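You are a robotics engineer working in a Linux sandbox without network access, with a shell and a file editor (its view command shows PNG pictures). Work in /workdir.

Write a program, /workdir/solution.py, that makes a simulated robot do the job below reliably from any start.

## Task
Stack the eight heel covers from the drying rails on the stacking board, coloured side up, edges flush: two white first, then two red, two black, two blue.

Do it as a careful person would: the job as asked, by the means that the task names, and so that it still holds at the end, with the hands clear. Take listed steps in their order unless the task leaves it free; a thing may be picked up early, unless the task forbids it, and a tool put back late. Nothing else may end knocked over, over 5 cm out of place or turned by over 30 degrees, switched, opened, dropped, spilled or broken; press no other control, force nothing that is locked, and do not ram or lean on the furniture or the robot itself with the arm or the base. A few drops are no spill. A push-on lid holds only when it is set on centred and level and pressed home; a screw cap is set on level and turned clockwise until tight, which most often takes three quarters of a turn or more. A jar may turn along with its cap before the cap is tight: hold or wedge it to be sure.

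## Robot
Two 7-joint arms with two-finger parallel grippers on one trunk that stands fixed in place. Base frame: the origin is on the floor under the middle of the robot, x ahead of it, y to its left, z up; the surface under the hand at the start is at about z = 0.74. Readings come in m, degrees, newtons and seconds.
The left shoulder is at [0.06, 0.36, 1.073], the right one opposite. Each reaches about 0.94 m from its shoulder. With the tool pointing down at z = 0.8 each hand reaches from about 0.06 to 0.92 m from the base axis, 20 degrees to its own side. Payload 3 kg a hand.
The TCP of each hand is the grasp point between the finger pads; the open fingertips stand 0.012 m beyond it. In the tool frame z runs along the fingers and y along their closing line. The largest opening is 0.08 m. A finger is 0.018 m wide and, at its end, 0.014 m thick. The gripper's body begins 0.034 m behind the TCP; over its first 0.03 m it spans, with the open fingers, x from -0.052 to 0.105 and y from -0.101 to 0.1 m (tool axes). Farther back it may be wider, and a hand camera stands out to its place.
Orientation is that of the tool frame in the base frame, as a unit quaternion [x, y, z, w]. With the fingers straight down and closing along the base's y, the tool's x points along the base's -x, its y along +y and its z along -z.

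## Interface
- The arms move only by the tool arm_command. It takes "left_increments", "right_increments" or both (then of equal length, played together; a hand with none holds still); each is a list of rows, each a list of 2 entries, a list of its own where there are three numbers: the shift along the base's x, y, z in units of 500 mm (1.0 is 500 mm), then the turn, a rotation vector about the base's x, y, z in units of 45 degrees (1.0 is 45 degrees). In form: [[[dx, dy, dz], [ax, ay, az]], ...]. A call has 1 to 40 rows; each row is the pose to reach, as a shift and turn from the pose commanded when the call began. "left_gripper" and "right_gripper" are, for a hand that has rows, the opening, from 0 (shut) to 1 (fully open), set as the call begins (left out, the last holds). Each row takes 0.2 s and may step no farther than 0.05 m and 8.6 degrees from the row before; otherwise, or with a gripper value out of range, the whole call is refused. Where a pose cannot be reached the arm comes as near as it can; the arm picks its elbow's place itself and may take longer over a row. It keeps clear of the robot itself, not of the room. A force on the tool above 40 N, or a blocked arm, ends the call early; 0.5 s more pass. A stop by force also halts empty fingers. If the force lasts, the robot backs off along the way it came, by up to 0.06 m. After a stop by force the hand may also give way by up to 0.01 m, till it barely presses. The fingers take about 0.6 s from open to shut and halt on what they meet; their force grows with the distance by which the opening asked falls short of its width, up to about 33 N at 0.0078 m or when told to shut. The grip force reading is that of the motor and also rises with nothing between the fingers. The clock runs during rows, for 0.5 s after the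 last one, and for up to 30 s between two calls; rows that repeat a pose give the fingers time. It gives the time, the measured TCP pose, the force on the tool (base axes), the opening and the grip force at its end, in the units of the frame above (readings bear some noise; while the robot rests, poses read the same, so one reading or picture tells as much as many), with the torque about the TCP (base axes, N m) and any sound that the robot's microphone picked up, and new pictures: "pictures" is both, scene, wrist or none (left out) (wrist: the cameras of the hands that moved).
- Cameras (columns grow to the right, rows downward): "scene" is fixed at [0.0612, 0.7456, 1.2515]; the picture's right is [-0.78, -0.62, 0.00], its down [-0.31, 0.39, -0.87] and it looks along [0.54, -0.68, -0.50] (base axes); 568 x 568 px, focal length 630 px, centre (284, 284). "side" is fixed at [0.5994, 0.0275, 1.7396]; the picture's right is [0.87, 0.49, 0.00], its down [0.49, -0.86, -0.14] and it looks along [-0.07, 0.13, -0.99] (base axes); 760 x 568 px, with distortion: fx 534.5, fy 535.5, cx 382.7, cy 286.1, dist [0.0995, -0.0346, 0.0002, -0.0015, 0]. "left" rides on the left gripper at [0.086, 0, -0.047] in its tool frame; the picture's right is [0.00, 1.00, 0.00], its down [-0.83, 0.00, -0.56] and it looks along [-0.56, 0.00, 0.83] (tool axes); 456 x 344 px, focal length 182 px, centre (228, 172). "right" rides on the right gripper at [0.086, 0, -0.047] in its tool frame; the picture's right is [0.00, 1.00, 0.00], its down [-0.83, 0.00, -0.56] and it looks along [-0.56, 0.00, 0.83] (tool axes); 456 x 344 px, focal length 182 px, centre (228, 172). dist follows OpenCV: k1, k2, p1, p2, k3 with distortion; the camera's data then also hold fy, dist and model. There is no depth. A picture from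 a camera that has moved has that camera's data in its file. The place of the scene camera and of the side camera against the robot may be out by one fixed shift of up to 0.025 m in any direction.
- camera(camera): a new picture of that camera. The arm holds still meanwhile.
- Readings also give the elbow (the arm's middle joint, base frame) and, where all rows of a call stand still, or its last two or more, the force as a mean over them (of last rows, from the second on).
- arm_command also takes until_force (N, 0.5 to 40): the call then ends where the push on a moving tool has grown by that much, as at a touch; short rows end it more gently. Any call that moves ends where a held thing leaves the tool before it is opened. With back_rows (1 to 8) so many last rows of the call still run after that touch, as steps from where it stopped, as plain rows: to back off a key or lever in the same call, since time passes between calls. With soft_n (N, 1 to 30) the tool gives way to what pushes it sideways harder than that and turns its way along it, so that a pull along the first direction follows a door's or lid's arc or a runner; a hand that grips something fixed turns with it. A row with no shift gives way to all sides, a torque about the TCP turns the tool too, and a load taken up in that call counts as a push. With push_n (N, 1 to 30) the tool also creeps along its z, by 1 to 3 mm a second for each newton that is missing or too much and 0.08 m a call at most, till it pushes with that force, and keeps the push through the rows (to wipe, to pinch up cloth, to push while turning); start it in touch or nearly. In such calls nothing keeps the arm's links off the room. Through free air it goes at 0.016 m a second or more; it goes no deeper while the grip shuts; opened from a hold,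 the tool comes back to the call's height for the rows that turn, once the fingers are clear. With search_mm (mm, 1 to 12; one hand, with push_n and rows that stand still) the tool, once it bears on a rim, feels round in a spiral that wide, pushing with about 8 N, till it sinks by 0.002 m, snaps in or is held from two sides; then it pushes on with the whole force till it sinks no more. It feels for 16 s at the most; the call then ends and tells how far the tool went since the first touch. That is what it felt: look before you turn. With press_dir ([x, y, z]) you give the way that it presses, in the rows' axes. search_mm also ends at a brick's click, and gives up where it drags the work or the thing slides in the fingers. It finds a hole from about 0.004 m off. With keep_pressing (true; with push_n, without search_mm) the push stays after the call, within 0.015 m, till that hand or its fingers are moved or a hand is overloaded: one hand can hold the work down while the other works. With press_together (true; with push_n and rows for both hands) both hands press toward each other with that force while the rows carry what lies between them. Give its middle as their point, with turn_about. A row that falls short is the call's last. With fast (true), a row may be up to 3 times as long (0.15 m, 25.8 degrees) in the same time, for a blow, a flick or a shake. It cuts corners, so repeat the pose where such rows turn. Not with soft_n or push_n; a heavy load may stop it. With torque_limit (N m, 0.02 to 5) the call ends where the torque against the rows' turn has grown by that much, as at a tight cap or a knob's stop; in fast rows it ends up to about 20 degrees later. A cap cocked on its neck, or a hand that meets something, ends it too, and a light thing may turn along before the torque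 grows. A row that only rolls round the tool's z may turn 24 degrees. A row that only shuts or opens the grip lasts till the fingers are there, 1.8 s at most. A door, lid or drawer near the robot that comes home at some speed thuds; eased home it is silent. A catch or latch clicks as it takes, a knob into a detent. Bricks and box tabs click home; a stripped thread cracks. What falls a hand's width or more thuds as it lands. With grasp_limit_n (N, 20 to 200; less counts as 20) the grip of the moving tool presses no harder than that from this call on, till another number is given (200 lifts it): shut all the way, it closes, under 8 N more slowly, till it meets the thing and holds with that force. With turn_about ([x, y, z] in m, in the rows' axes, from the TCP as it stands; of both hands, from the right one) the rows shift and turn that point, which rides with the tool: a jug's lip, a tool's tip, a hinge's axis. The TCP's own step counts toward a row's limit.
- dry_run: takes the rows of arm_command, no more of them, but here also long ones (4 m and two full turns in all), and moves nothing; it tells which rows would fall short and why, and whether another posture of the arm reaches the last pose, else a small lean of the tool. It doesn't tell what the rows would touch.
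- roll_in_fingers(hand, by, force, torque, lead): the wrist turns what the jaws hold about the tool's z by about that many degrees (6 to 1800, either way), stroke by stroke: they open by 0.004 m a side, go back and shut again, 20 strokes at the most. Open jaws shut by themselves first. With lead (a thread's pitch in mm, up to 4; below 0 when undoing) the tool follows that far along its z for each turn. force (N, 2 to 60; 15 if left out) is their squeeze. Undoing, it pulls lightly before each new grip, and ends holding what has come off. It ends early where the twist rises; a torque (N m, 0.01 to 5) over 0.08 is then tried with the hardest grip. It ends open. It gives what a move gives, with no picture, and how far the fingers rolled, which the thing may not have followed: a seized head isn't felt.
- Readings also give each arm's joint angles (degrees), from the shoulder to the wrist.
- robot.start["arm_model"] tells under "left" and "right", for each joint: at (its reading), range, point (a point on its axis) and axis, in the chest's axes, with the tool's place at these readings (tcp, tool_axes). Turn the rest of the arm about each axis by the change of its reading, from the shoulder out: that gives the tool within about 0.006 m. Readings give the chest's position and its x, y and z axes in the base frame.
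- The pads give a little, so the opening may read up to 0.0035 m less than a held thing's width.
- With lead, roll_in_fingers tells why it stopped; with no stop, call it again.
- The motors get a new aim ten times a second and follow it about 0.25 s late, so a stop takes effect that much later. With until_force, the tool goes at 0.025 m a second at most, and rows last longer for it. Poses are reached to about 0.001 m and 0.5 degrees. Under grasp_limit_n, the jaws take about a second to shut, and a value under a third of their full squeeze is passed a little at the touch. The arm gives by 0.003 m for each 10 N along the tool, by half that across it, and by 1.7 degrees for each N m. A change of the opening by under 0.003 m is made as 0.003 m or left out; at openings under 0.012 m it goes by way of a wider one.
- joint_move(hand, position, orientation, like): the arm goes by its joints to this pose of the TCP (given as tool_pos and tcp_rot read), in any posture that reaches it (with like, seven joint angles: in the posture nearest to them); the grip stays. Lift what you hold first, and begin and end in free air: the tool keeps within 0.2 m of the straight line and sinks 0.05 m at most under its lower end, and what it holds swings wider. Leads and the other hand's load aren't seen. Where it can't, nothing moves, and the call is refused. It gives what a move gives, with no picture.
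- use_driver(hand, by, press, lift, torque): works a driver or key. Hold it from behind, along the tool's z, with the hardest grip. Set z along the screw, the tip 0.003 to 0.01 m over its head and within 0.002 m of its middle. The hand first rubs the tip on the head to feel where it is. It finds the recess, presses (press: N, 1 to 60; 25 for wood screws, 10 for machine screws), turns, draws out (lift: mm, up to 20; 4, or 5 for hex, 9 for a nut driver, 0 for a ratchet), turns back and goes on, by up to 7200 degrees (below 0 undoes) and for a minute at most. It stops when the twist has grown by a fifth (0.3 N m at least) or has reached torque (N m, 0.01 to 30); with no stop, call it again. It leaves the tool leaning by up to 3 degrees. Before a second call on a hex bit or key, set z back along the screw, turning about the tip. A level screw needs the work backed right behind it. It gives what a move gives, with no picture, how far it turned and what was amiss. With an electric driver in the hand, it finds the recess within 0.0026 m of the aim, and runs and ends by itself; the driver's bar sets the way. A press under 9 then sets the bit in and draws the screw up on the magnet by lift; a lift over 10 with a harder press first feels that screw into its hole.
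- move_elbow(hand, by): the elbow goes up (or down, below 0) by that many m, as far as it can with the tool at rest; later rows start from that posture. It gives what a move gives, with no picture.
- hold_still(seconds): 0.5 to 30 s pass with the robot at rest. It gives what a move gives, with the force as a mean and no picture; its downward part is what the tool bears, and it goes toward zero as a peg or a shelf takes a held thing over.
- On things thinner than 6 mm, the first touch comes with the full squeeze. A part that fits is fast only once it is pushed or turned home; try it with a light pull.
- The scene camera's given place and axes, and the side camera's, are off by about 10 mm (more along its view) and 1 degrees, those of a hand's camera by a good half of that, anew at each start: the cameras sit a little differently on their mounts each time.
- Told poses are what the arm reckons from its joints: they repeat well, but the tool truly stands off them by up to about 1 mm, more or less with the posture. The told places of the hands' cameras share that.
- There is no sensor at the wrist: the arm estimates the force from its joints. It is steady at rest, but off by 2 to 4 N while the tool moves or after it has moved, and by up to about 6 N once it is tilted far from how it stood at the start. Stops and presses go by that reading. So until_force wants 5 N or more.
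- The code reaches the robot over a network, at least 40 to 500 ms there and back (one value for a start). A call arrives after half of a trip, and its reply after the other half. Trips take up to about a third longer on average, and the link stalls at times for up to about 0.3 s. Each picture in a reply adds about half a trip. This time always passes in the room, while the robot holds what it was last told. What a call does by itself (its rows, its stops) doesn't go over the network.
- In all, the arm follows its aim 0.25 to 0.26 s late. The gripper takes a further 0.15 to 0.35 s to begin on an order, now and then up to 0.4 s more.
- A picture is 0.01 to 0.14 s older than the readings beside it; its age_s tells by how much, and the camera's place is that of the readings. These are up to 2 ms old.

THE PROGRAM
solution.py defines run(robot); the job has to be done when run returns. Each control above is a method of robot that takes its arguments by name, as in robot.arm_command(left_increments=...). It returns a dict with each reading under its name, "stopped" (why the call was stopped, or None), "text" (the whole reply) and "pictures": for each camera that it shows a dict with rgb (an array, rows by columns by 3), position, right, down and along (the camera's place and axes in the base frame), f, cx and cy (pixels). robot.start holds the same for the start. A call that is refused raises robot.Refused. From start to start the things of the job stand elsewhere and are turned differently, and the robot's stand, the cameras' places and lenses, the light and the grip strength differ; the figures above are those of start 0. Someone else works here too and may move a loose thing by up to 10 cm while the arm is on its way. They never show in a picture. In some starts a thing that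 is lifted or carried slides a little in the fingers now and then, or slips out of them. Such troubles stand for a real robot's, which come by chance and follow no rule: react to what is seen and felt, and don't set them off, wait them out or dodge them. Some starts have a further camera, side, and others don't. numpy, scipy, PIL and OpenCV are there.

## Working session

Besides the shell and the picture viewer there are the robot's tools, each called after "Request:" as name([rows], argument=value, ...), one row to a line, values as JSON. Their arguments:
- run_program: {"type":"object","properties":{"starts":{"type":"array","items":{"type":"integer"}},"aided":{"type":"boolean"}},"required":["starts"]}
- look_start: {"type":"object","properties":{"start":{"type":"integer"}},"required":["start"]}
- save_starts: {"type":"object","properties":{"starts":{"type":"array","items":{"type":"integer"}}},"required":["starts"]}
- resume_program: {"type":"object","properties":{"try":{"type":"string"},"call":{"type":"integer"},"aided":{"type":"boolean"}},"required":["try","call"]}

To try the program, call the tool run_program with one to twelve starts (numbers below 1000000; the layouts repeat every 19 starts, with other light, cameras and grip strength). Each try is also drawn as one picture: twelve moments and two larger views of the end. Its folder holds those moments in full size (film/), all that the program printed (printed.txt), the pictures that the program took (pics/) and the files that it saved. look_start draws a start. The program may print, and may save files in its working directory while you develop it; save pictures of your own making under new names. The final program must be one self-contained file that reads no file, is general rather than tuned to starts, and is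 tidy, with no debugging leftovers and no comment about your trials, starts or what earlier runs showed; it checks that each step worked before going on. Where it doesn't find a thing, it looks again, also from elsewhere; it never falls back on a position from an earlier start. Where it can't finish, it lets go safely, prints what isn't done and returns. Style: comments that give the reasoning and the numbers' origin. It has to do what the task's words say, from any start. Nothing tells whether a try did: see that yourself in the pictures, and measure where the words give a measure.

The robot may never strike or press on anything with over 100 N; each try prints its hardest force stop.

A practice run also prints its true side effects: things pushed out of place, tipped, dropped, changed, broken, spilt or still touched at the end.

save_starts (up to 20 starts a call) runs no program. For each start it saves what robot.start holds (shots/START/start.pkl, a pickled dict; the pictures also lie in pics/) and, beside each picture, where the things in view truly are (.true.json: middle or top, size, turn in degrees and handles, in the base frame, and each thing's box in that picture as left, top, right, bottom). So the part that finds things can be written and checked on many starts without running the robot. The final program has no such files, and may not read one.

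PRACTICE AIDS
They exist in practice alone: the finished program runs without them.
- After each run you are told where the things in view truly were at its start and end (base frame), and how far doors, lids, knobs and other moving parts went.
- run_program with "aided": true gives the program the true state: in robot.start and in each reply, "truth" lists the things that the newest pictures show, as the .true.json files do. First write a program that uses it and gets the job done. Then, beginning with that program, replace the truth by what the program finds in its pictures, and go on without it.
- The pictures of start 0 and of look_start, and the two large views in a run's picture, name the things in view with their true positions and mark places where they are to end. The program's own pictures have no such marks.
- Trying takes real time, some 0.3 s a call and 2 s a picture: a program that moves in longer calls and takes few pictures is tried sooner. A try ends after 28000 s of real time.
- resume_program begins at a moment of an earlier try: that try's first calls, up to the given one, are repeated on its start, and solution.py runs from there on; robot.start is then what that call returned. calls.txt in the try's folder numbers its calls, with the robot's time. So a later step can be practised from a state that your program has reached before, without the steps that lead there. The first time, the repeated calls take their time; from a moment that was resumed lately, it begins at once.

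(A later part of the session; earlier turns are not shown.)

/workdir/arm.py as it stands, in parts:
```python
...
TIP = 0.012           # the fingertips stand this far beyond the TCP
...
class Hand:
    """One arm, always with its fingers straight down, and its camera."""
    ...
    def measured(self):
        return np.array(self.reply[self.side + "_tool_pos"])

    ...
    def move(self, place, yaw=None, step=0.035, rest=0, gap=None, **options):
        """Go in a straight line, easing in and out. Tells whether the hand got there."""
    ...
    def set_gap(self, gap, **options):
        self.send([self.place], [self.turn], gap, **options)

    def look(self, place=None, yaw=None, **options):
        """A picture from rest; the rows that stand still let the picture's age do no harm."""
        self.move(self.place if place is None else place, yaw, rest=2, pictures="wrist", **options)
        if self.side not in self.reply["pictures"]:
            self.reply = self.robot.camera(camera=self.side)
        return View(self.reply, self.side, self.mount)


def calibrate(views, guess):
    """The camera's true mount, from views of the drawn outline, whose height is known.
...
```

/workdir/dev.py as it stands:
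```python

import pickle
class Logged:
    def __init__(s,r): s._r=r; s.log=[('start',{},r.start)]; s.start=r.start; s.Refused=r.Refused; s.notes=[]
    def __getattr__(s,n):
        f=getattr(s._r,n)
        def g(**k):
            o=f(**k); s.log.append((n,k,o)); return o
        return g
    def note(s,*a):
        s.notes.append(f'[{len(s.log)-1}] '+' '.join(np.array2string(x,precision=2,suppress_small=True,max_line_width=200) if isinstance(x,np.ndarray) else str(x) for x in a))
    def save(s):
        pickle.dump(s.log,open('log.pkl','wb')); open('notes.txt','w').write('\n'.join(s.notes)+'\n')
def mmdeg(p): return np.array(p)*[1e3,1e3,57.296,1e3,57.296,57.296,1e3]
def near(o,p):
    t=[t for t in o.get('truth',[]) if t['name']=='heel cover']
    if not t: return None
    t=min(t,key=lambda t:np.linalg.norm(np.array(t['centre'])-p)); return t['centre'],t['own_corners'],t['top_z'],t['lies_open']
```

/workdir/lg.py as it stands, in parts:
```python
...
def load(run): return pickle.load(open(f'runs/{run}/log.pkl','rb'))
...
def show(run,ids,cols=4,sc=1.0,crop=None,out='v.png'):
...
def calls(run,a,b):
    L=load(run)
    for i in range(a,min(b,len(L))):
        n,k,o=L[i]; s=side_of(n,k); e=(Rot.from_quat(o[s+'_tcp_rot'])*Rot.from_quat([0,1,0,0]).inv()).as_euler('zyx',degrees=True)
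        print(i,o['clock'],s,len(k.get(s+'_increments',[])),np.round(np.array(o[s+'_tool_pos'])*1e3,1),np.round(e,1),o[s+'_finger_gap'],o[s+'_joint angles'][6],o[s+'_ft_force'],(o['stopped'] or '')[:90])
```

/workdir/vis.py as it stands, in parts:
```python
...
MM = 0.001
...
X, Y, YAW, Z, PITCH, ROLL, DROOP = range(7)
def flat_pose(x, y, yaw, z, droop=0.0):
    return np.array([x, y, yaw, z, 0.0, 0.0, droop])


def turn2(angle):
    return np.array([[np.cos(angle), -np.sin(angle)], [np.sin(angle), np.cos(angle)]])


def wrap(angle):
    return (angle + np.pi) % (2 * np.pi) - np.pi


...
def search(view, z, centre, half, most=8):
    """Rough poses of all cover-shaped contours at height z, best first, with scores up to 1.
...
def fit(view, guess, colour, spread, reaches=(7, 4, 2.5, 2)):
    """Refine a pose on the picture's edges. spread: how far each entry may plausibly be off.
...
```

View /workdir/v.png

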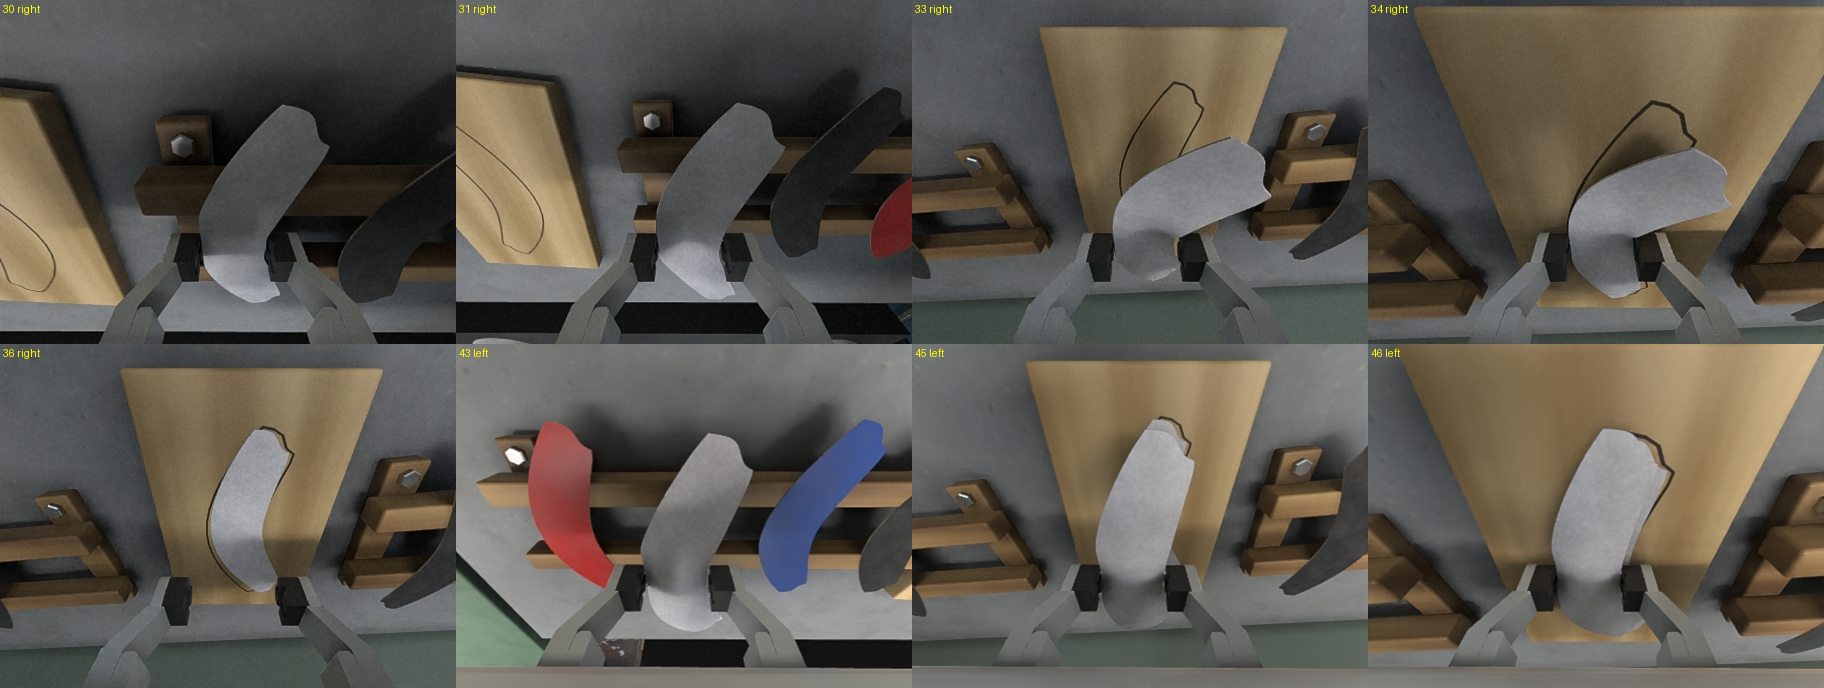

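```bash
cd /workdir; cat > e3.py <<'E'
def run(robot):
    robot=Logged(robot)
    try: exp(robot)
    finally: robot.save()
def desc(o,p):
    c,k,tz,lo=near(o,p); k=np.array(k); v=k[2]-k[1]+k[3]-k[0]
    return f'c {c} yaw {np.degrees(np.arctan2(v[1],v[0])):.1f} z {np.round((k[:,2]-p[2])*1e3)} open {lo}'
def exp(robot):
    N=robot.note
    h=Hand(robot,'right'); h.yaw=np.radians(179.8)
    for yaw in (170,150,120,90,60,30,0,0,60,120,180):
        h.look(None,np.radians(yaw)); N(yaw,desc(h.reply,h.place))
    h.look(h.place+[0,0.15,0]); N('shift',desc(h.reply,h.place))
    h.look(h.place+[0,-0.15,0]); N('shift',desc(h.reply,h.place))
E
cat vis.py arm.py dev.py e3.py > solution.py
```

```text
(no output)
```

Request:
resume_program(try="005_start0", call=31, aided=true)

```text
start 0: the program ran to its end; ended at 119 s after 13 calls; force stops 0; side effects: cs white is still touched; picture: runs/006_start0/film.png
truly, at the start (base frame, m): heel cover middle [0.545, 0.395, 0.77], its own corners [[0.514, 0.417, 0.771], [0.488, 0.372, 0.77], [0.602, 0.372, 0.77], [0.576, 0.417, 0.771]], 100% lying open; heel cover middle [0.545, -0.057, 0.77], its own corners [[0.514, -0.035, 0.771], [0.488, -0.08, 0.77], [0.602, -0.08, 0.77], [0.576, -0.035, 0.771]], 100% lying open; heel cover middle [0.545, 0.473, 0.77], its own corners [[0.514, 0.495, 0.771], [0.488, 0.449, 0.77], [0.602, 0.45, 0.77], [0.576, 0.495, 0.771]], 100% lying open; heel cover middle [0.545, -0.213, 0.77], its own corners [[0.514, -0.191, 0.771], [0.488, -0.237, 0.77], [0.602, -0.236, 0.77], [0.576, -0.191, 0.771]], 100% lying open; heel cover middle [0.545, 0.239, 0.77], its own corners [[0.514, 0.261, 0.771], [0.488, 0.215, 0.77], [0.602, 0.216, 0.77], [0.576, 0.261, 0.771]],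 100% lying open; heel cover middle [0.545, -0.135, 0.77], its own corners [[0.514, -0.113, 0.771], [0.488, -0.159, 0.77], [0.602, -0.158, 0.77], [0.576, -0.113, 0.771]], 100% lying open; heel cover middle [0.545, 0.317, 0.77], its own corners [[0.514, 0.339, 0.771], [0.488, 0.293, 0.77], [0.602, 0.294, 0.77], [0.576, 0.339, 0.771]], 100% lying open; heel cover middle [0.545, -0.291, 0.77], its own corners [[0.514, -0.269, 0.771], [0.488, -0.314, 0.77], [0.602, -0.314, 0.77], [0.576, -0.269, 0.771]], 100% lying open; stacking board middle [0.527, 0.102, 0.747], turned 84.0 degrees
truly, at the end (base frame, m): heel cover middle [0.545, 0.395, 0.77], its own corners [[0.514, 0.417, 0.771], [0.488, 0.372, 0.77], [0.602, 0.372, 0.77], [0.576, 0.417, 0.771]], 100% lying open; heel cover middle [0.548, -0.058, 0.799], its own corners [[0.519, -0.037, 0.787], [0.497, -0.083, 0.775], [0.599, -0.078, 0.826], [0.576, -0.034, 0.809]], 100% lying open; heel cover middle [0.545, 0.473, 0.77], its own corners [[0.514, 0.495, 0.771], [0.488, 0.449, 0.77], [0.602, 0.45, 0.77], [0.576, 0.495, 0.771]], 100% lying open; heel cover middle [0.545, -0.213, 0.77], its own corners [[0.514, -0.191, 0.771], [0.488, -0.237, 0.77], [0.602, -0.236, 0.77], [0.576, -0.191, 0.771]], 100% lying open; heel cover middle [0.545, 0.239, 0.77], its own corners [[0.514, 0.261, 0.771], [0.488, 0.215, 0.77], [0.602, 0.216, 0.77], [0.576, 0.261, 0.771]], 100% lying open; heel cover middle [0.545, -0.135, 0.77], its own corners [[0.514, -0.113, 0.771], [0.488, -0.159, 0.77], [0.602, -0.158, 0.77], [0.576, -0.113, 0.771]], 100% lying open; heel cover middle [0.545, 0.317, 0.77], its own corners [[0.514, 0.339, 0.771], [0.488, 0.293, 0.77], [0.602, 0.294, 0.77], [0.576, 0.339, 0.771]], 100% lying open; heel cover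 middle [0.545, -0.291, 0.77], its own corners [[0.514, -0.269, 0.771], [0.488, -0.314, 0.77], [0.602, -0.314, 0.77], [0.576, -0.269, 0.771]], 100% lying open; stacking board middle [0.527, 0.102, 0.747], turned 84.0 degrees; silver trim plate middle [0.365, 0.84, 0.744], turned -112.0 degrees
```

```bash
cd /workdir; R=$(ls runs | tail -1); echo $R; cat runs/$R/notes.txt; python -c "
from lg import *
show('$R',range(1,13),6,0.9,(80,60,420,330))"
```

```text
006_start0
[1] 170 c [0.544, -0.057, 0.803] yaw -10.2 z [-12.  -8.  -8. -13.] open 1.0
[2] 150 c [0.541, -0.056, 0.803] yaw -31.0 z [-12.  -7.  -9. -14.] open 1.0
[3] 120 c [0.537, -0.052, 0.803] yaw -61.7 z [-11.  -6.  -8. -16.] open 1.0
[4] 90 c [0.536, -0.047, 0.803] yaw -92.0 z [-11. -11.  -5. -15.] open 1.0
[5] 60 c [0.538, -0.043, 0.802] yaw -123.1 z [-12. -16.  -1. -14.] open 1.0
[6] 30 c [0.54, -0.039, 0.803] yaw -152.8 z [-12. -23.   6. -12.] open 1.0
[7] 0 c [0.545, -0.038, 0.802] yaw 176.3 z [-13. -27.   9. -11.] open 1.0
[8] 0 c [0.545, -0.038, 0.802] yaw 176.3 z [-13. -27.   9. -11.] open 1.0
[9] 60 c [0.537, -0.043, 0.802] yaw -121.7 z [-15. -29.   8. -10.] open 1.0
[10] 120 c [0.537, -0.054, 0.8] yaw -60.0 z [-22. -34.  10.  -7.] open 1.0
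[11] 180 c [0.548, -0.058, 0.799] yaw 3.2 z [-27. -39.  12.  -5.] open 1.0
[12] shift c [0.548, 0.092, 0.799] yaw 2.9 z [-26. -38.  12.  -4.] open 1.0
[13] shift c [0.548, -0.058, 0.799] yaw 2.9 z [-27. -39.  12.  -5.] open 1.0
```

View /workdir/v.png

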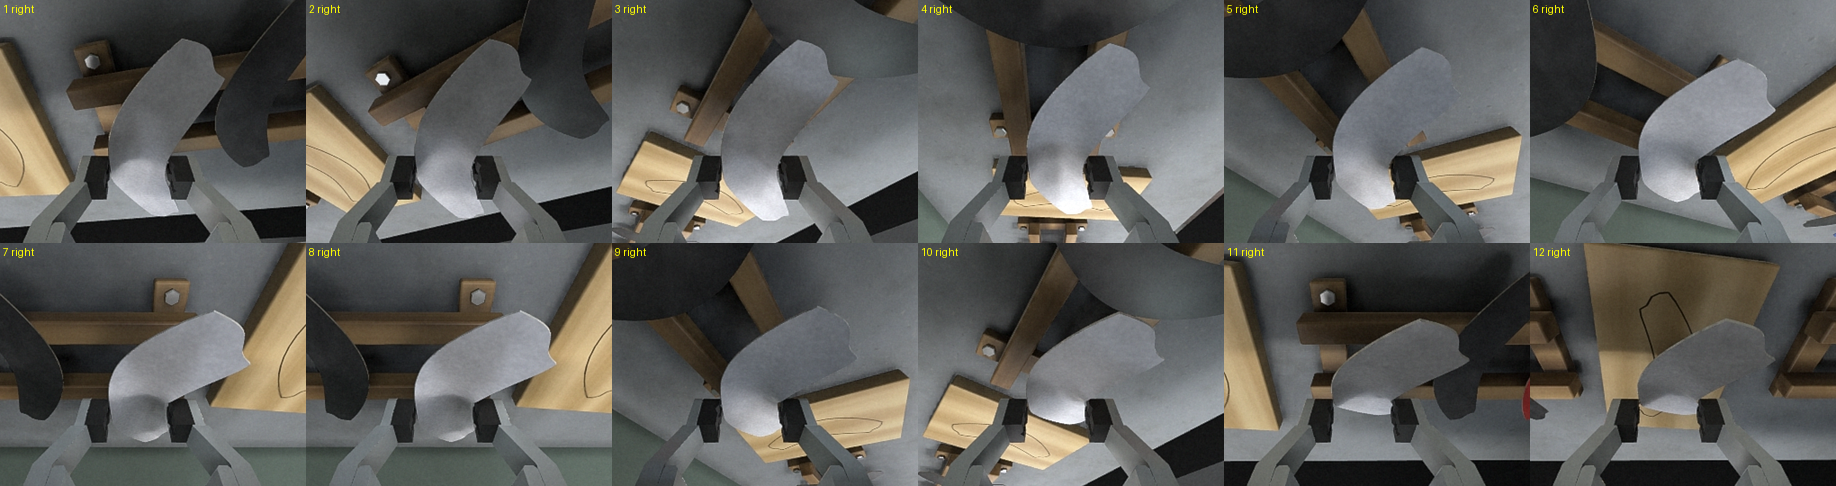

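```bash
cd /workdir; cat >> dev.py <<'E'
def tpose(t):
    k=np.array(t['own_corners']); v=k[2]-k[1]+k[3]-k[0]; yaw=np.arctan2(v[1],v[0])
    c=(k[:,:2].sum(0)+np.array(t['centre'][:2]))/5+turn2(yaw)@[0,0.0100]
    return flat_pose(c[0],c[1],yaw,t['centre'][2])
def desc(o,ref,top=False):
    t=[t for t in o.get('truth',[]) if t['name']=='heel cover' and np.linalg.norm(np.array(t['centre'][:2])-ref[:2])<0.035]
    if not t: return None
    t=max(t,key=lambda t:t['centre'][2]+np.mean(np.array(t['own_corners'])[:,2])); p=tpose(t); d=turn2(-ref[YAW])@(p[:2]-ref[:2])*1e3
    return f"T({d[0]:.1f},{d[1]:.1f},{np.degrees(wrap(p[YAW]-ref[YAW])):.1f}) z{np.round((np.r_[t['centre'][2],np.array(t['own_corners'])[:,2]]-ref[Z])*1e3).astype(int)}"
def rel(p,ref):
    d=mmdeg(p-ref); d[:2]=turn2(-ref[YAW])@d[:2]; d[2]=np.degrees(wrap(p[YAW]-ref[YAW])); return np.round(d,1)
def setup(robot):
    N=robot.note
    T=robot.start['truth']
    cs=sorted([t['centre'] for t in T if t['name']=='heel cover'],key=lambda c:c[1])
    b=[t for t in T if t['name']=='stacking board'][0]
    H={s:Hand(robot,s) for s in ('right','left')}
    def park(h):
        h.move([*h.place[:2],max(h.place[2],0.86)]); h.move([cs[0][0]-0.03,b['centre'][1]+h.sign*0.36,0.92],0)
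    for h in H.values(): park(h)
    for h in H.values():
        c=np.array(b['centre'][:2]); 
        v=h.look([c[0],c[1],0.9],0)
        g=search(v,0.755,c,(0.03,0.03))[0][1]
        g[Z]=0.7552
        vs=[v]+[h.look([g[0]+dx,g[1]+dy,z],np.radians(yaw)) for dx,dy,z,yaw in ((0.01,0.04,0.81,0),(-0.02,0.01,0.82,55),(-0.02,-0.01,0.82,-55),(0.01,-0.04,0.81,0))]
        h.mount,h.target,q=calibrate(vs,g); N('cal',h.side,h.mount*1e3,mmdeg(h.target),q)
        park(h)
    return H,cs,park
def run(robot):
    robot=Logged(robot)
    try: exp(robot)
    finally: robot.save()
E
cat > e4.py <<'E'
def exp(robot):
    N=robot.note
    H,cs,park=setup(robot)
    order=[(3,'white'),(1,'red'),(0,'blue'),(2,'black'),(6,'white'),(7,'red'),(5,'blue'),(4,'black')]
    par=[(37,3),(37,3),(36,3),(38,3),(37,2),(37,4),(35,3),(37,3)]
    for n,((i,col),(gap,depth)) in enumerate(zip(order,par)):
        h=H['right' if i<4 else 'left']; tg=h.target
        flip=abs(tg[YAW])>np.pi/2
        g=flat_pose(cs[i][0],cs[i][1]+0.0105,0,0.7712,0.0015)
        v=h.look([g[0],g[1],0.825],0,gap=0.05)
        p,q=fit(v,g,col,[.004,.004,.05,.002,.01,.01,.001]); N('---',n,col,gap,depth,'pick',rel(p,g),round(q,2))
        if flip:
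            h.move([p[0],p[1],0.7706+TIP-depth*MM],p[YAW],step=0.015,rest=2)
            h.set_gap(gap*MM)
            h.move([p[0],p[1],0.815],step=0.012)
            h.look(None,-h.sign*np.pi/1.033); g[YAW]=np.pi; g[Z]=0.815-TIP+depth*MM; N('turned',desc(h.reply,g))
            h.move([p[0],p[1],0.7706+TIP-depth*MM],step=0.012,rest=1,pictures='wrist'); g[Z]=0.7712; N('on rails',desc(h.reply,g))
            h.set_gap(0.05)
            v=h.look([g[0],g[1],0.825],-h.sign*np.pi if 0 else h.yaw)
            v=h.look([g[0],g[1],0.825],0)
            p,q=fit(v,g,col,[.004,.004,.1,.002,.01,.01,.001],(14,9,5,3,2)); N('repick',rel(p,g),round(q,2),desc(h.reply,g))
        y0=wrap(p[YAW]-np.pi*flip)
        h.move([p[0],p[1],0.7706+TIP-depth*MM],y0,step=0.015,rest=2); at=h.measured
        h.set_gap(gap*MM,pictures='wrist'); N('closed',h.gap,np.round((at[:2]-p[:2])*1e3,1),desc(h.reply,p))
        v=h.look([p[0],p[1],0.815],step=0.012); g2=p.copy(); g2[Z]=0.815-TIP+depth*MM; N('lifted',desc(h.reply,g2))
        y1=y0+wrap(tg[YAW]-p[YAW])/1.033
        v=h.look([tg[0],tg[1],0.815],y1); g2=tg.copy(); g2[Z]=0.815-TIP+depth*MM; N('over',desc(h.reply,g2))
        g=tg.copy(); g[Z]=0.755+(n+1)*0.0012
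        h.move([tg[0],tg[1],0.755+n*0.0012+TIP+0.0005],step=0.012,rest=2,pictures='wrist'); N('down',np.round((h.measured-h.place)*1e3,1),desc(h.reply,g))
        h.set_gap(0.046)
        v=h.look([tg[0],tg[1],0.81],step=0.015)
        p,q=fit(v,g,col,[.004,.004,.05,.002,.005,.005,.0005]); N('placed',rel(p,g),round(q,2),desc(h.reply,g))
        if n==3: park(h)
    park(h)
E
cat vis.py arm.py dev.py e4.py > solution.py
```

```text
(no output)
```

Request:
run_program(starts=[3,16], aided=true)

```text
start 3: the program ran to its end; ended at 254 s after 86 calls; force stops 0; side effects: none; picture: runs/007_start3/film.png
truly, at the start (base frame, m): heel cover middle [0.595, 0.294, 0.77], its own corners [[0.564, 0.317, 0.771], [0.538, 0.271, 0.77], [0.652, 0.271, 0.77], [0.626, 0.317, 0.771]], 100% lying open; heel cover middle [0.595, -0.158, 0.77], its own corners [[0.564, -0.135, 0.771], [0.538, -0.181, 0.77], [0.652, -0.181, 0.77], [0.626, -0.135, 0.771]], 100% lying open; heel cover middle [0.595, 0.372, 0.77], its own corners [[0.564, 0.395, 0.771], [0.538, 0.349, 0.77], [0.652, 0.349, 0.77], [0.626, 0.395, 0.771]], 100% lying open; heel cover middle [0.595, -0.314, 0.77], its own corners [[0.564, -0.291, 0.771], [0.538, -0.337, 0.77], [0.652, -0.337, 0.77], [0.626, -0.291, 0.771]], 100% lying open; heel cover middle [0.595, 0.138, 0.77], its own corners [[0.564, 0.161, 0.771], [0.538, 0.115, 0.77], [0.652, 0.115, 0.77], [0.626, 0.161, 0.771]], 100% lying open; heel cover middle [0.595, -0.236, 0.77], its own corners [[0.564, -0.213, 0.771], [0.538, -0.259, 0.77], [0.652, -0.259, 0.77], [0.626, -0.213, 0.771]], 100% lying open; heel cover middle [0.595, 0.216, 0.77], its own corners [[0.564, 0.239, 0.771], [0.538, 0.193, 0.77], [0.652, 0.193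, 0.77], [0.626, 0.239, 0.771]], 100% lying open; heel cover middle [0.595, -0.392, 0.77], its own corners [[0.564, -0.369, 0.771], [0.538, -0.415, 0.77], [0.652, -0.415, 0.77], [0.626, -0.369, 0.771]], 100% lying open; stacking board middle [0.652, 0.006, 0.747], turned -60.0 degrees
truly, at the end (base frame, m): heel cover middle [0.653, 0.003, 0.76], its own corners [[0.615, 0.006, 0.76], [0.615, -0.046, 0.759], [0.714, 0.012, 0.759], [0.668, 0.038, 0.76]], 100% lying open; heel cover middle [0.653, 0.004, 0.756], its own corners [[0.615, 0.007, 0.756], [0.616, -0.045, 0.756], [0.714, 0.013, 0.756], [0.669, 0.039, 0.756]], 100% lying open; heel cover middle [0.654, 0.003, 0.761], its own corners [[0.615, 0.007, 0.761], [0.616, -0.046, 0.76], [0.715, 0.012, 0.76], [0.669, 0.038, 0.761]], 100% lying open; heel cover middle [0.653, 0.003, 0.757], its own corners [[0.615, 0.006, 0.756], [0.615, -0.046, 0.756], [0.714, 0.012, 0.756], [0.668, 0.038, 0.756]], 100% lying open; heel cover middle [0.653, 0.002, 0.763], its own corners [[0.615, 0.006, 0.763], [0.615, -0.047, 0.763], [0.714, 0.011, 0.763], [0.669, 0.037, 0.763]], 100% lying open; heel cover middle [0.654, 0.003, 0.759], its own corners [[0.616, 0.007, 0.759], [0.616, -0.046, 0.758], [0.715, 0.013, 0.758], [0.669, 0.038, 0.759]], 100% lying open; heel cover middle [0.653, 0.004, 0.762], its own corners [[0.615, 0.007, 0.762], [0.615, -0.045, 0.762], [0.714, 0.013, 0.762], [0.668, 0.039, 0.762]], 100% lying open; heel cover middle [0.653, 0.004, 0.758], its own corners [[0.615, 0.007, 0.757], [0.616, -0.045, 0.757], [0.714, 0.013, 0.757], [0.669, 0.039, 0.757]], 100% lying open; stacking board middle [0.652, 0.006, 0.747], turned -60.0 degrees; silver trim plate middle [0.415, 0.74, 0.744], turned -112.0 degrees

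start 16: the program ran to its end; ended at 489 s after 166 calls; force stops 0; side effects: none; picture: runs/007_start16/film.png
truly, at the start (base frame, m): heel cover middle [0.695, 0.294, 0.77], its own corners [[0.664, 0.317, 0.771], [0.638, 0.271, 0.77], [0.752, 0.271, 0.77], [0.726, 0.317, 0.771]], 100% lying open; heel cover middle [0.695, -0.158, 0.77], its own corners [[0.664, -0.135, 0.771], [0.638, -0.181, 0.77], [0.752, -0.181, 0.77], [0.726, -0.135, 0.771]], 100% lying open; heel cover middle [0.695, 0.372, 0.77], its own corners [[0.664, 0.395, 0.771], [0.638, 0.349, 0.77], [0.752, 0.349, 0.77], [0.726, 0.395, 0.771]], 100% lying open; heel cover middle [0.695, -0.314, 0.77], its own corners [[0.664, -0.291, 0.771], [0.638, -0.337, 0.77], [0.752, -0.337, 0.77], [0.726, -0.291, 0.771]], 100% lying open; heel cover middle [0.695, 0.138, 0.77], its own corners [[0.664, 0.161, 0.771], [0.638, 0.115, 0.77], [0.752, 0.115, 0.77], [0.726, 0.161, 0.771]], 100% lying open; heel cover middle [0.695, -0.236, 0.77], its own corners [[0.664, -0.213, 0.771], [0.638, -0.259, 0.77], [0.752, -0.259, 0.77], [0.726, -0.213, 0.771]], 100% lying open; heel cover middle [0.695, 0.216, 0.77], its own corners [[0.664, 0.239, 0.771], [0.638, 0.193, 0.77], [0.752, 0.193, 0.77], [0.726, 0.239, 0.771]], 100% lying open; heel cover middle [0.695, -0.392, 0.77], its own corners [[0.664, -0.369, 0.771], [0.638, -0.415, 0.77], [0.752, -0.415, 0.77], [0.726, -0.369, 0.771]], 100% lying open; stacking board middle [0.622, 0.002, 0.747], turned 73.0 degrees
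truly, at the end (base frame, m): heel cover middle [0.623, 0.006, 0.76], its own corners [[0.646, -0.025, 0.76], [0.685, 0.011, 0.76], [0.575, 0.044, 0.76], [0.587, -0.007, 0.76]], 100% lying open; heel cover middle [0.624, 0.009, 0.756], its own corners [[0.647, -0.022, 0.756], [0.685, 0.014, 0.756], [0.576, 0.048, 0.756], [0.587, -0.003, 0.756]], 100% lying open; heel cover middle [0.623, 0.006, 0.761], its own corners [[0.646, -0.025, 0.761], [0.685, 0.011, 0.761], [0.575, 0.044, 0.761], [0.587, -0.007, 0.761]], 100% lying open; heel cover middle [0.624, 0.006, 0.757], its own corners [[0.647, -0.024, 0.756], [0.685, 0.012, 0.757], [0.575, 0.045, 0.757], [0.588, -0.007, 0.756]], 100% lying open; heel cover middle [0.623, 0.006, 0.763], its own corners [[0.647, -0.024, 0.763], [0.685, 0.012, 0.763], [0.575, 0.044, 0.763], [0.587, -0.007, 0.763]], 100% lying open; heel cover middle [0.623, 0.005, 0.759], its own corners [[0.646, -0.025, 0.759], [0.685, 0.011, 0.759], [0.575, 0.044, 0.759], [0.587, -0.008, 0.759]], 100% lying open; heel cover middle [0.623, 0.005, 0.762], its own corners [[0.646, -0.025, 0.762], [0.684, 0.011, 0.762], [0.575, 0.044, 0.762], [0.586, -0.007, 0.762]], 100% lying open; heel cover middle [0.623, 0.005, 0.758], its own corners [[0.646, -0.026, 0.757], [0.684, 0.011, 0.758], [0.574, 0.043, 0.758], [0.587, -0.008, 0.757]], 100% lying open; stacking board middle [0.622, 0.002, 0.747], turned 73.0 degrees; silver trim plate middle [0.515, 0.74, 0.744], turned -112.0 degrees
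```

```bash
cd /workdir; for R in $(ls runs | tail -2); do echo $R; grep -v -e closed -e lifted runs/$R/notes.txt; done
```

```text
007_start16
[9] cal right [-0.65  1.96  6.43  1.31  7.94 -4.19] [620.53  -5.13 163.12 755.2    0.     0.     0.  ] 0.9528301886792453
[16] cal left [ 0.75  1.09 -5.27 -6.58 13.59 -1.86] [620.18  -4.36 163.31 755.2    0.     0.     0.  ] 0.9716981132075472
[19] --- 0 white 37 3 pick [ 0.4  0.3  0.1 -0.2  0.2 -0.2  0. ] 1.0
[24] turned T(-0.8,0.1,0.0) z[ -5   0  17 -26  -8]
[25] on rails T(-0.3,-0.7,-0.3) z[ 3  2 13  5  2]
[29] repick [-1.   3.5  2.7  0.3 -0.3 -0.1  0.4] 1.0 T(-0.5,3.1,2.6) z[-1  0 -1 -1  0]
[33] over T(0.3,0.5,-0.3) z[-4 -3 -2 -5 -6]
[34] down [-0.2 -0.2  0.1] T(0.5,0.2,-0.3) z[0 0 0 1 0]
[36] placed [ 0.6 -0.1  0.4  0.1 -0.3  0.  -0.2] 1.0 T(0.5,-0.2,-0.0) z[-1 -1 -1 -1 -1]
[37] --- 1 red 37 3 pick [ 0.1  0.1  0.2  0.3  0.2 -0.1  0.5] 1.0
[42] turned T(-0.1,1.5,-0.7) z[ -4   5 -15 -13  -2]
[43] on rails T(0.1,-0.5,0.7) z[ 0  4 -2 -4  0]
[47] repick [-0.6  1.   0.7  0.7 -0.1 -0.   0.6] 1.0 T(-0.5,0.7,0.3) z[-1  0 -1 -1  0]
[51] over T(-0.7,0.3,0.3) z[-4 -4 -1 -4 -7]
[52] down [ 0.1 -0.4  0.1] T(0.2,0.7,-0.0) z[0 0 0 1 0]
[54] placed [-0.1 -1.7  0.3 -0.5 -0.5  0.3  0.2] 0.98 T(0.1,-2.0,0.4) z[0 0 0 0 0]
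[55] --- 2 blue 36 3 pick [ 0.3  0.3  0.1  0.2 -0.  -0.1  0.4] 1.0
[60] turned T(-0.9,0.3,-0.3) z[ -5  -1  17 -24  -7]
[61] on rails T(-0.3,-1.1,-1.7) z[ 4  3 16  7  3]
[65] repick [-1.8  2.6  2.5  0.3 -0.1 -0.2  1.4] 1.0 T(-1.4,2.3,2.3) z[-1  0 -2 -1  0]
[69] over T(1.0,0.1,-0.0) z[-4 -3 -1 -3 -5]
[70] down [ 0.2 -0.2  0.2] T(0.5,0.2,0.4) z[ 0  0  0  1 -1]
[72] placed [ 0.3  0.3  0.7 -0.4 -0.1 -0.2  0.1] 0.99 T(0.7,-0.4,0.4) z[-1 -1 -1 -1 -1]
[73] --- 3 black 38 3 pick [ 0.4  0.   0.3 -0.1  0.1  0.2  0.1] 0.97
[78] turned T(-0.6,-0.1,0.0) z[ -9  -3 -22 -19  -5]
[79] on rails T(-1.0,-0.7,1.0) z[-1  0 -2 -2  0]
[83] repick [-1.6  1.8  1.5  0.2 -0.   0.1  0.6] 0.97 T(-1.3,1.3,1.6) z[-1  0 -1 -1  0]
[87] over T(0.4,-0.0,0.2) z[ -8  -5 -16 -17  -5]
[88] down [-0.2  0.  -0.1] T(0.5,-0.0,-0.0) z[ 0  0 -1 -1 -1]
[90] placed [-0.4 -1.   0.3 -1.5 -0.4  0.9 -0.1] 0.95 T(0.4,-0.9,0.4) z[-1 -1 -1 -1 -1]
[93] --- 4 white 37 2 pick [-0.3  0.9  0.5  0.1  0.2 -0.  -0. ] 1.0
[98] turned T(0.6,0.1,0.0) z[ -5  -7 -23  16   0]
[99] on rails T(-0.6,-1.5,1.4) z[ 5  2  5 21  3]
[103] repick [ 0.8  1.7 -1.7 -0.5 -0.2 -0.3 -0.2] 1.0 T(0.5,2.1,-1.9) z[-1  0 -1 -1  0]
[107] over T(-0.4,0.3,-0.2) z[-4 -3 -3 -5 -5]
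[108] down [ 0.1  0.3 -0.2] T(-0.3,0.1,-0.5) z[-1 -1 -1 -1 -1]
[110] placed [-0.1 -0.9  0.2 -1.3 -0.1 -0.3 -0.4] 0.79 T(0.0,-0.6,-0.1) z[-1 -1 -1 -1 -1]
[111] --- 5 red 37 4 pick [-0.2  0.9  0.5  0.   0.3 -0.3  0.4] 1.0
[116] turned T(0.6,0.1,0.0) z[ -4  -6 -23  16   0]
[117] on rails T(-0.1,-1.1,1.7) z[ 5  3  9 15  3]
[121] repick [ 1.4  0.7 -1.  -0.6 -0.3 -0.6 -0. ] 1.0 T(1.4,1.3,-1.0) z[-1  0 -1 -2  0]
[125] over T(-0.1,0.2,-0.6) z[-4 -3 -3 -5 -5]
[126] down [ 0.3  0.1 -0.2] T(-0.3,0.1,-0.5) z[ 0  0  1  1 -1]
[128] placed [-0.1 -1.5  0.1 -2.3 -0.2  0.2 -0.4] 0.93 T(0.0,-0.6,-0.1) z[-1 -1 -1 -1 -1]
[129] --- 6 blue 35 3 pick [-0.3  0.8  0.5  0.1  0.1  0.1  0.2] 1.0
[134] turned T(0.7,0.5,0.7) z[ -5  -7 -25  17  -1]
[135] on rails T(-0.4,-1.7,4.7) z[ 6  3  8 24  4]
[139] repick [ 1.8  0.8  0.9 -0.5 -0.4 -0.4  0.8] 1.0 T(1.8,1.3,1.0) z[-1  0 -1 -2  0]
[143] over T(0.5,0.6,-0.2) z[-3 -4 -1 -1 -5]
[144] down [-0.3  0.4  0.4] T(0.5,0.6,-0.2) z[ 1  0  2  3 -1]
[146] placed [ 0.4 -0.6  0.1 -1.4 -0.  -0.3  0.1] 0.84 T(0.4,-0.3,-0.1) z[-1 -1 -1 -1 -1]
[147] --- 7 black 37 3 pick [-0.1  1.3  0.5  0.2  0.1  0.3  0.3] 0.97
[152] turned T(0.6,-0.9,0.0) z[ -4  -7 -25  18   1]
[153] on rails T(-0.6,-1.7,1.0) z[ 5  3  6 18  3]
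[157] repick [ 1.4  0.6 -1.7 -0.2 -0.1  0.1 -0.2] 0.97 T(1.3,0.9,-1.6) z[-1  0 -1 -1  0]
[161] over T(0.1,0.5,-0.1) z[-4 -4 -4 -4 -4]
[162] down [ 0.1  0.2 -0.2] T(-0.0,0.0,0.4) z[-1 -2 -1 -1 -2]
[164] placed [-0.1 -1.6  0.5 -2.2 -0.2  0.4 -0.3] 0.88 T(-0.2,-1.0,0.6) z[-2 -2 -2 -2 -2]
007_start3
[9] cal right [-3.73 -2.39  0.11 -1.53 11.46  8.48] [647.95  11.89  30.64 755.2    0.     0.     0.  ] 0.9528301886792453
[16] cal left [-0.1   6.2  -9.78 -0.94 -8.32 12.68] [647.69  10.28  30.19 755.2    0.     0.     0.  ] 0.9905660377358491
[19] --- 0 white 37 3 pick [-0.7  0.1  0.2  0.4  0.2 -0.3  0.1] 0.98
[23] over T(1.1,-0.0,-0.3) z[-4 -8 -5 -2 -3]
[24] down [-0.   0.4  0.6] T(0.8,0.2,-0.3) z[ 0 -1  1  0  0]
[26] placed [-0.3  0.5  0.2 -0.3  0.4  0.2 -0.1] 0.97 T(0.5,0.1,-0.0) z[0 0 0 0 0]
[27] --- 1 red 37 3 pick [-0.4  0.2  0.3  0.2  0.3 -0.2  0.2] 0.97
[31] over T(0.1,-0.2,-0.1) z[-4 -7 -4 -2 -3]
[32] down [-0.3  0.   0. ] T(-0.1,0.4,0.2) z[ 0 -1  1  0  0]
[34] placed [-0.9 -0.1  0.2 -0.5  0.3  0.  -0.1] 0.93 T(-0.4,-0.6,-0.0) z[0 0 0 0 0]
[35] --- 2 blue 36 3 pick [-0.5  0.2  0.2  0.3  0.  -0.1  0.2] 0.98
[39] over T(0.4,0.4,-0.1) z[-4 -8 -3 -1 -3]
[40] down [-0.   0.2  0.1] T(0.3,0.2,0.2) z[ 0 -1  1  0 -1]
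[42] placed [-0.4  0.4 -0.  -0.7  0.3 -0.1 -0.1] 0.95 T(0.5,0.1,-0.0) z[-1 -1 -1 -1 -1]
[43] --- 3 black 38 3 pick [-0.5 -0.1  0.3  0.4  0.1  0.4  0.1] 0.88
[47] over T(0.7,0.2,0.3) z[ -8  -7 -17 -15  -4]
[48] down [0.4 0.6 0.2] T(0.4,0.4,-0.1) z[ 0 -1  0 -1  0]
[50] placed [ 0.3 -0.6  0.5 -1.5  0.3  0.4 -0.3] 0.8 T(0.7,-0.7,-0.0) z[-1 -1 -1 -1 -1]
[53] --- 4 white 37 2 pick [-0.3 -1.3 -0.2  0.3  0.2 -0.3  0.1] 0.95
[57] over T(0.7,0.7,-0.1) z[-4 -7 -4 -1 -2]
[58] down [-0.4  0.3  0.1] T(0.8,0.9,0.2) z[-1 -2  0 -1 -1]
[60] placed [-1.  -0.1 -0.3 -0.8  0.  -0.1 -0.2] 0.92 T(0.7,0.7,0.4) z[-1 -1 -1 -1 -1]
[61] --- 5 red 37 4 pick [-0.2 -1.6 -0.1  0.3  0.2 -0.3  0.2] 0.95
[65] over T(1.8,0.5,-0.1) z[-4 -7 -4 -1 -1]
[66] down [-0.2 -0.2  0.3] T(1.8,0.5,-0.1) z[ 1 -1  2  1  2]
[68] placed [ 0.5 -0.4  0.2 -1.7  0.2  0.2 -0. ] 0.93 T(1.5,0.5,-0.0) z[-1 -1 -1 -1 -1]
[69] --- 6 blue 35 3 pick [-0.2 -1.4 -0.1  0.  -0.   0.1  0.1] 0.97
[73] over T(1.8,1.0,0.3) z[-4 -8 -2  0 -4]
[74] down [-0.3  0.5 -0.1] T(1.3,1.5,0.6) z[ 0 -1  1  0  0]
[76] placed [ 0.1  0.9  0.1 -1.5  0.1 -0.1 -0.1] 0.94 T(1.2,1.6,0.4) z[-1 -1 -1 -1 -1]
[77] --- 7 black 37 3 pick [-0.5 -1.4 -0.1  0.2 -0.   0.1  0.4] 0.92
[81] over T(1.2,0.4,0.0) z[-4 -7 -5 -2 -2]
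[82] down [-0.1 -0.3  0.6] T(1.0,0.6,-0.3) z[-1 -2  0 -1  0]
[84] placed [-0.2 -0.8 -0.3 -1.7  0.1  0.5  0.4] 0.89 T(0.5,-0.1,-0.0) z[-2 -2 -2 -2 -2]
```

```bash
cd /workdir; cat > e5.py <<'E'
def alld(o,ref):
    t=[t for t in o.get('truth',[]) if t['name']=='heel cover' and np.linalg.norm(np.array(t['centre'][:2])-ref[:2])<0.035]
    t.sort(key=lambda t:t['centre'][2]+np.mean(np.array(t['own_corners'])[:,2]))
    return ' '.join('(%.1f,%.1f,%.1f|%d)'%(*rel(tpose(x),ref)[:3],round(x['centre'][2]*1e3-755)) for x in t)
def exp(robot):
    N=robot.note
    h=Hand(robot,'left'); h.mount=np.array([-0.1,6.2,-9.78,-0.94,-8.32,12.68])*MM
    tg=flat_pose(.64769,.01028,np.radians(30.19),0.755)
    def at(u,v,z): return [*(tg[:2]+turn2(tg[YAW])@[u*MM,v*MM]),z]
    h.look(at(0,0,0.81),tg[YAW],gap=0.046); N('stack',alld(h.reply,tg))
    for g in (0.040,0.0385):
        h.move(at(0,0,0.755+TIP+0.0003),step=0.012,rest=1); h.set_gap(g,pictures='wrist'); N('squeezed',h.gap,h.reply['left_grip_force'],alld(h.reply,tg))
        h.set_gap(0.046); h.look(at(0,0,0.81),step=0.012); N('squared',g,alld(h.reply,tg))
    spots=[(0.46,0.0),(0.46,0.08),(0.46,0.16)]
    for k,(dz,g) in enumerate(((-0.0003,0.036),(0.0003,0.036),(-0.0008,0.036))):
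        n=sum(1 for t in h.reply['truth'] if t['name']=='heel cover' and np.linalg.norm(np.array(t['centre'][:2])-tg[:2])<0.035)
        h.move(at(0,0,0.755+(n-1)*0.00105+dz+TIP),tg[YAW],step=0.012,rest=2); z=h.measured[2]; h.set_gap(g)
        h.look(at(0,0,0.81),step=0.012); N('top pick',n,dz,round((z-h.place[2])*1e3,1),alld(h.reply,tg))
        h.move([*spots[k],0.81],0); h.move([*spots[k],0.74+TIP+0.001],step=0.012); h.set_gap(0.048); h.look([*spots[k],0.80])
        g0=flat_pose(*spots[k],0,0.741); N('on table',alld(h.reply,g0))
        for dz2,g2 in ((0.0005,0.036),(0.0,0.036),(-0.001,0.036),(-0.001,0.032)):
            h.move([*spots[k],0.74+TIP+dz2],step=0.012,rest=2); F=h.reply['left_ft_force'];z=h.measured[2]; h.set_gap(g2)
            h.look([*spots[k],0.78],step=0.012); N('  flat pick',dz2,g2,z,F,alld(h.reply,g0))
            h.move([*spots[k],0.74+TIP+0.001],step=0.012); h.set_gap(0.048); h.move([*spots[k],0.77])
            if k: break
        h.move([*spots[k],0.81])
        h.look(at(0,0,0.81),tg[YAW],gap=0.046); N('stack',alld(h.reply,tg))
E
cat vis.py arm.py dev.py e5.py > solution.py
```

```text
(no output)
```

Request:
resume_program(try="007_start3", call=84, aided=true)

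```text
start 3: the program ran to its end; ended at 392 s after 72 calls; force stops 0; side effects: none; picture: runs/008_start3/film.png
truly, at the start (base frame, m): heel cover middle [0.595, 0.294, 0.77], its own corners [[0.564, 0.317, 0.771], [0.538, 0.271, 0.77], [0.652, 0.271, 0.77], [0.626, 0.317, 0.771]], 100% lying open; heel cover middle [0.595, -0.158, 0.77], its own corners [[0.564, -0.135, 0.771], [0.538, -0.181, 0.77], [0.652, -0.181, 0.77], [0.626, -0.135, 0.771]], 100% lying open; heel cover middle [0.595, 0.372, 0.77], its own corners [[0.564, 0.395, 0.771], [0.538, 0.349, 0.77], [0.652, 0.349, 0.77], [0.626, 0.395, 0.771]], 100% lying open; heel cover middle [0.595, -0.314, 0.77], its own corners [[0.564, -0.291, 0.771], [0.538, -0.337, 0.77], [0.652, -0.337, 0.77], [0.626, -0.291, 0.771]], 100% lying open; heel cover middle [0.595, 0.138, 0.77], its own corners [[0.564, 0.161, 0.771], [0.538, 0.115, 0.77], [0.652, 0.115, 0.77], [0.626, 0.161, 0.771]], 100% lying open; heel cover middle [0.595, -0.236, 0.77], its own corners [[0.564, -0.213, 0.771], [0.538, -0.259, 0.77], [0.652, -0.259, 0.77], [0.626, -0.213, 0.771]], 100% lying open; heel cover middle [0.595, 0.216, 0.77], its own corners [[0.564, 0.239, 0.771], [0.538, 0.193, 0.77], [0.652, 0.193, 0.77], [0.626, 0.239, 0.771]], 100% lying open; heel cover middle [0.595, -0.392, 0.77], its own corners [[0.564, -0.369, 0.771], [0.538, -0.415, 0.77], [0.652, -0.415, 0.77], [0.626, -0.369, 0.771]], 100% lying open; stacking board middle [0.652, 0.006, 0.747], turned -60.0 degrees
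truly, at the end (base frame, m): heel cover middle [0.46, 0.151, 0.741], its own corners [[0.429, 0.174, 0.741], [0.402, 0.129, 0.741], [0.517, 0.127, 0.741], [0.491, 0.173, 0.741]], 100% lying open; heel cover middle [0.654, 0.002, 0.756], its own corners [[0.616, 0.006, 0.756], [0.616, -0.046, 0.756], [0.715, 0.012, 0.756], [0.669, 0.037, 0.756]], 100% lying open; heel cover middle [0.461, 0.151, 0.742], its own corners [[0.43, 0.174, 0.742], [0.403, 0.129, 0.742], [0.517, 0.127, 0.742], [0.492, 0.173, 0.742]], 100% lying open; heel cover middle [0.653, 0.002, 0.757], its own corners [[0.615, 0.005, 0.757], [0.616, -0.047, 0.757], [0.714, 0.011, 0.757], [0.668, 0.037, 0.757]], 100% lying open; heel cover middle [0.46, -0.009, 0.741], its own corners [[0.429, 0.013, 0.741], [0.403, -0.033, 0.741], [0.517, -0.032, 0.741], [0.491, 0.013, 0.741]], 100% lying open; heel cover middle [0.653, 0.004, 0.759], its own corners [[0.615, 0.008, 0.759], [0.615, -0.045, 0.759], [0.714, 0.013, 0.759], [0.668, 0.039, 0.759]], 100% lying open; heel cover middle [0.542, 0.052, 0.741], its own corners [[0.506, 0.063, 0.741], [0.496, 0.011, 0.741], [0.604, 0.049, 0.741], [0.564, 0.083, 0.741]], 100% lying open; heel cover middle [0.654, 0.002, 0.758], its own corners [[0.616, 0.006, 0.758], [0.616, -0.046, 0.758], [0.715, 0.011, 0.758], [0.669, 0.037, 0.758]], 100% lying open; stacking board middle [0.652, 0.005, 0.747], turned -59.0 degrees
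```

```bash
cd /workdir; R=$(ls runs | tail -1); echo $R; cat runs/$R/notes.txt
```

```text
008_start3
[1] stack (1.5,1.4,0.4|1) (0.7,0.7,0.4|2) (1.5,1.4,0.4|3) (1.7,0.5,0.4|4) (0.7,0.7,0.4|5) (1.5,0.5,-0.0|6) (1.2,1.6,0.4|7) (0.5,-0.1,-0.0|8)
[3] squeezed 0.0404 0.1 (1.7,0.4,0.2|0) (0.4,0.3,0.7|1) (1.7,0.4,0.2|2) (1.7,0.3,0.9|3) (0.4,0.2,-0.1|4) (1.4,0.0,0.4|5) (1.4,0.3,0.3|6) (0.5,-0.1,-0.0|7)
[5] squared 0.04 (1.7,0.4,0.2|1) (0.4,0.3,0.7|2) (1.7,0.4,0.2|3) (1.7,0.3,0.9|4) (0.4,0.2,-0.1|5) (1.4,0.0,0.4|6) (1.4,0.3,0.3|7) (0.5,-0.1,-0.0|8)
[7] squeezed 0.0387 0.9 (1.7,0.4,0.2|0) (0.6,0.5,0.4|1) (1.7,0.4,0.2|2) (1.7,0.4,0.2|3) (0.4,0.2,-0.1|4) (1.5,0.5,-0.0|5) (1.5,0.5,-0.0|6) (0.6,0.5,0.2|7)
[9] squared 0.0385 (1.2,-0.5,0.2|1) (0.3,-0.3,0.6|2) (1.2,-0.5,0.2|3) (1.4,-0.4,0.6|4) (0.5,-0.4,0.4|5) (1.2,-0.5,0.2|6) (1.2,-0.5,0.2|7) (0.5,-1.5,0.4|8)
[12] top pick 8 -0.0003 -36.3 (1.2,-0.5,0.2|1) (0.3,-0.3,0.6|2) (1.2,-0.5,0.2|3) (1.4,-0.4,0.6|4) (0.4,-0.5,0.4|5) (1.2,-0.5,0.2|6) (0.6,-2.1,-1.6|7) (0.8,0.9,0.2|40)
[16] on table (0.1,-0.2,-0.3|-14)
[19]   flat pick 0.0005 0.036 0.7522 [0.1, 0.3, 1.8] (0.0,0.6,0.0|10)
[25]   flat pick 0.0 0.036 0.7521 [-0.9, 1.3, 1.9] (0.8,0.6,0.0|10)
[31]   flat pick -0.001 0.036 0.7522 [-0.7, 2.3, 4.1] (-0.1,0.8,0.3|10)
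[37]   flat pick -0.001 0.032 0.7522 [0.1, 0.8, 4.8] (-0.3,2.0,0.7|16)
[42] stack (1.2,-0.5,0.2|1) (0.3,-0.3,0.6|2) (1.2,-0.5,0.2|3) (1.4,-0.4,0.6|4) (0.4,-0.5,0.4|5) (1.2,-0.5,0.2|6) (0.6,-2.1,-1.6|7)
[45] top pick 7 0.0003 -36.3 (1.2,-0.5,0.2|1) (0.3,-0.3,0.6|2) (1.2,-0.5,0.2|3) (1.4,-0.4,0.6|4) (0.3,-0.3,0.3|5) (1.2,-0.5,0.2|6) (0.1,0.4,0.0|39)
[49] on table 
[52]   flat pick 0.0005 0.036 0.7523 [1.0, 2.6, 0.4] 
[57] stack (1.2,-0.5,0.2|1) (0.3,-0.3,0.6|2) (1.2,-0.5,0.2|3) (1.4,-0.4,0.6|4) (0.3,-0.3,0.3|5) (1.2,-0.5,0.2|6)
[60] top pick 6 -0.0008 -39.1 (1.4,-0.2,0.2|1) (0.3,-0.3,0.6|2) (1.3,-0.3,-0.1|3) (1.3,1.7,0.2|4) (0.1,1.2,1.1|39) (1.1,1.1,0.3|40)
[64] on table (-0.2,-0.2,-1.0|-14) (0.7,0.2,-1.6|-13)
[67]   flat pick 0.0005 0.036 0.7524 [-0.1, 1.3, 0.7] (-0.1,0.4,-0.3|9) (0.8,0.8,-1.0|10)
[72] stack (1.4,-0.2,0.2|1) (0.3,-0.3,0.6|2) (1.3,-0.3,-0.1|3) (1.3,1.7,0.2|4)
```

```bash
cd /workdir; python -c "
from lg import *
calls('008_start3',43,50); L=load('008_start3')
for i,(n,k,o) in enumerate(L):
    t=[l for l in o['text'].split('\n') if not any(l.startswith(p) for p in ('clock','left','right','chest','pictures'))]
    if t or o['stopped']: print(i,o['stopped'],str(t)[:200])
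show('008_start3',[1,3,12,45,49,19,64,72],4,1.0)"
```

```text
43 329.0 left 7 [648.   10.3 773.7] [30.2  0.1 -0. ] 0.0452 60.7 [0.3, 0.9, 1.3] 
44 334.8 left 1 [648.   10.2 773.7] [30.2  0.1 -0. ] 0.0363 60.7 [0.4, 0.9, 1.5] 
45 337.1 left 7 [648.1  10.1 810. ] [30.2  0.1 -0. ] 0.0363 60.7 [0.1, -0.1, 1.2] 
46 339.9 left 9 [460.2  79.6 810.1] [ 0.3 -0.  -0.1] 0.0362 39.1 [-0.8, 2.2, 1.3] 
47 342.4 left 8 [460.1  79.6 752.6] [ 0.3  0.1 -0.1] 0.0362 40.6 [-1.4, 2.1, 0.6] 
48 343.8 left 1 [460.2  79.6 752.8] [-0.1  0.1 -0.1] 0.0482 40.2 [-1.9, 2.5, 0.4] 
49 345.6 left 5 [460.3  80.3 800.2] [-0.1  0.1 -0.1] 0.0482 38.9 [-0.4, 3.0, 1.3] 
```

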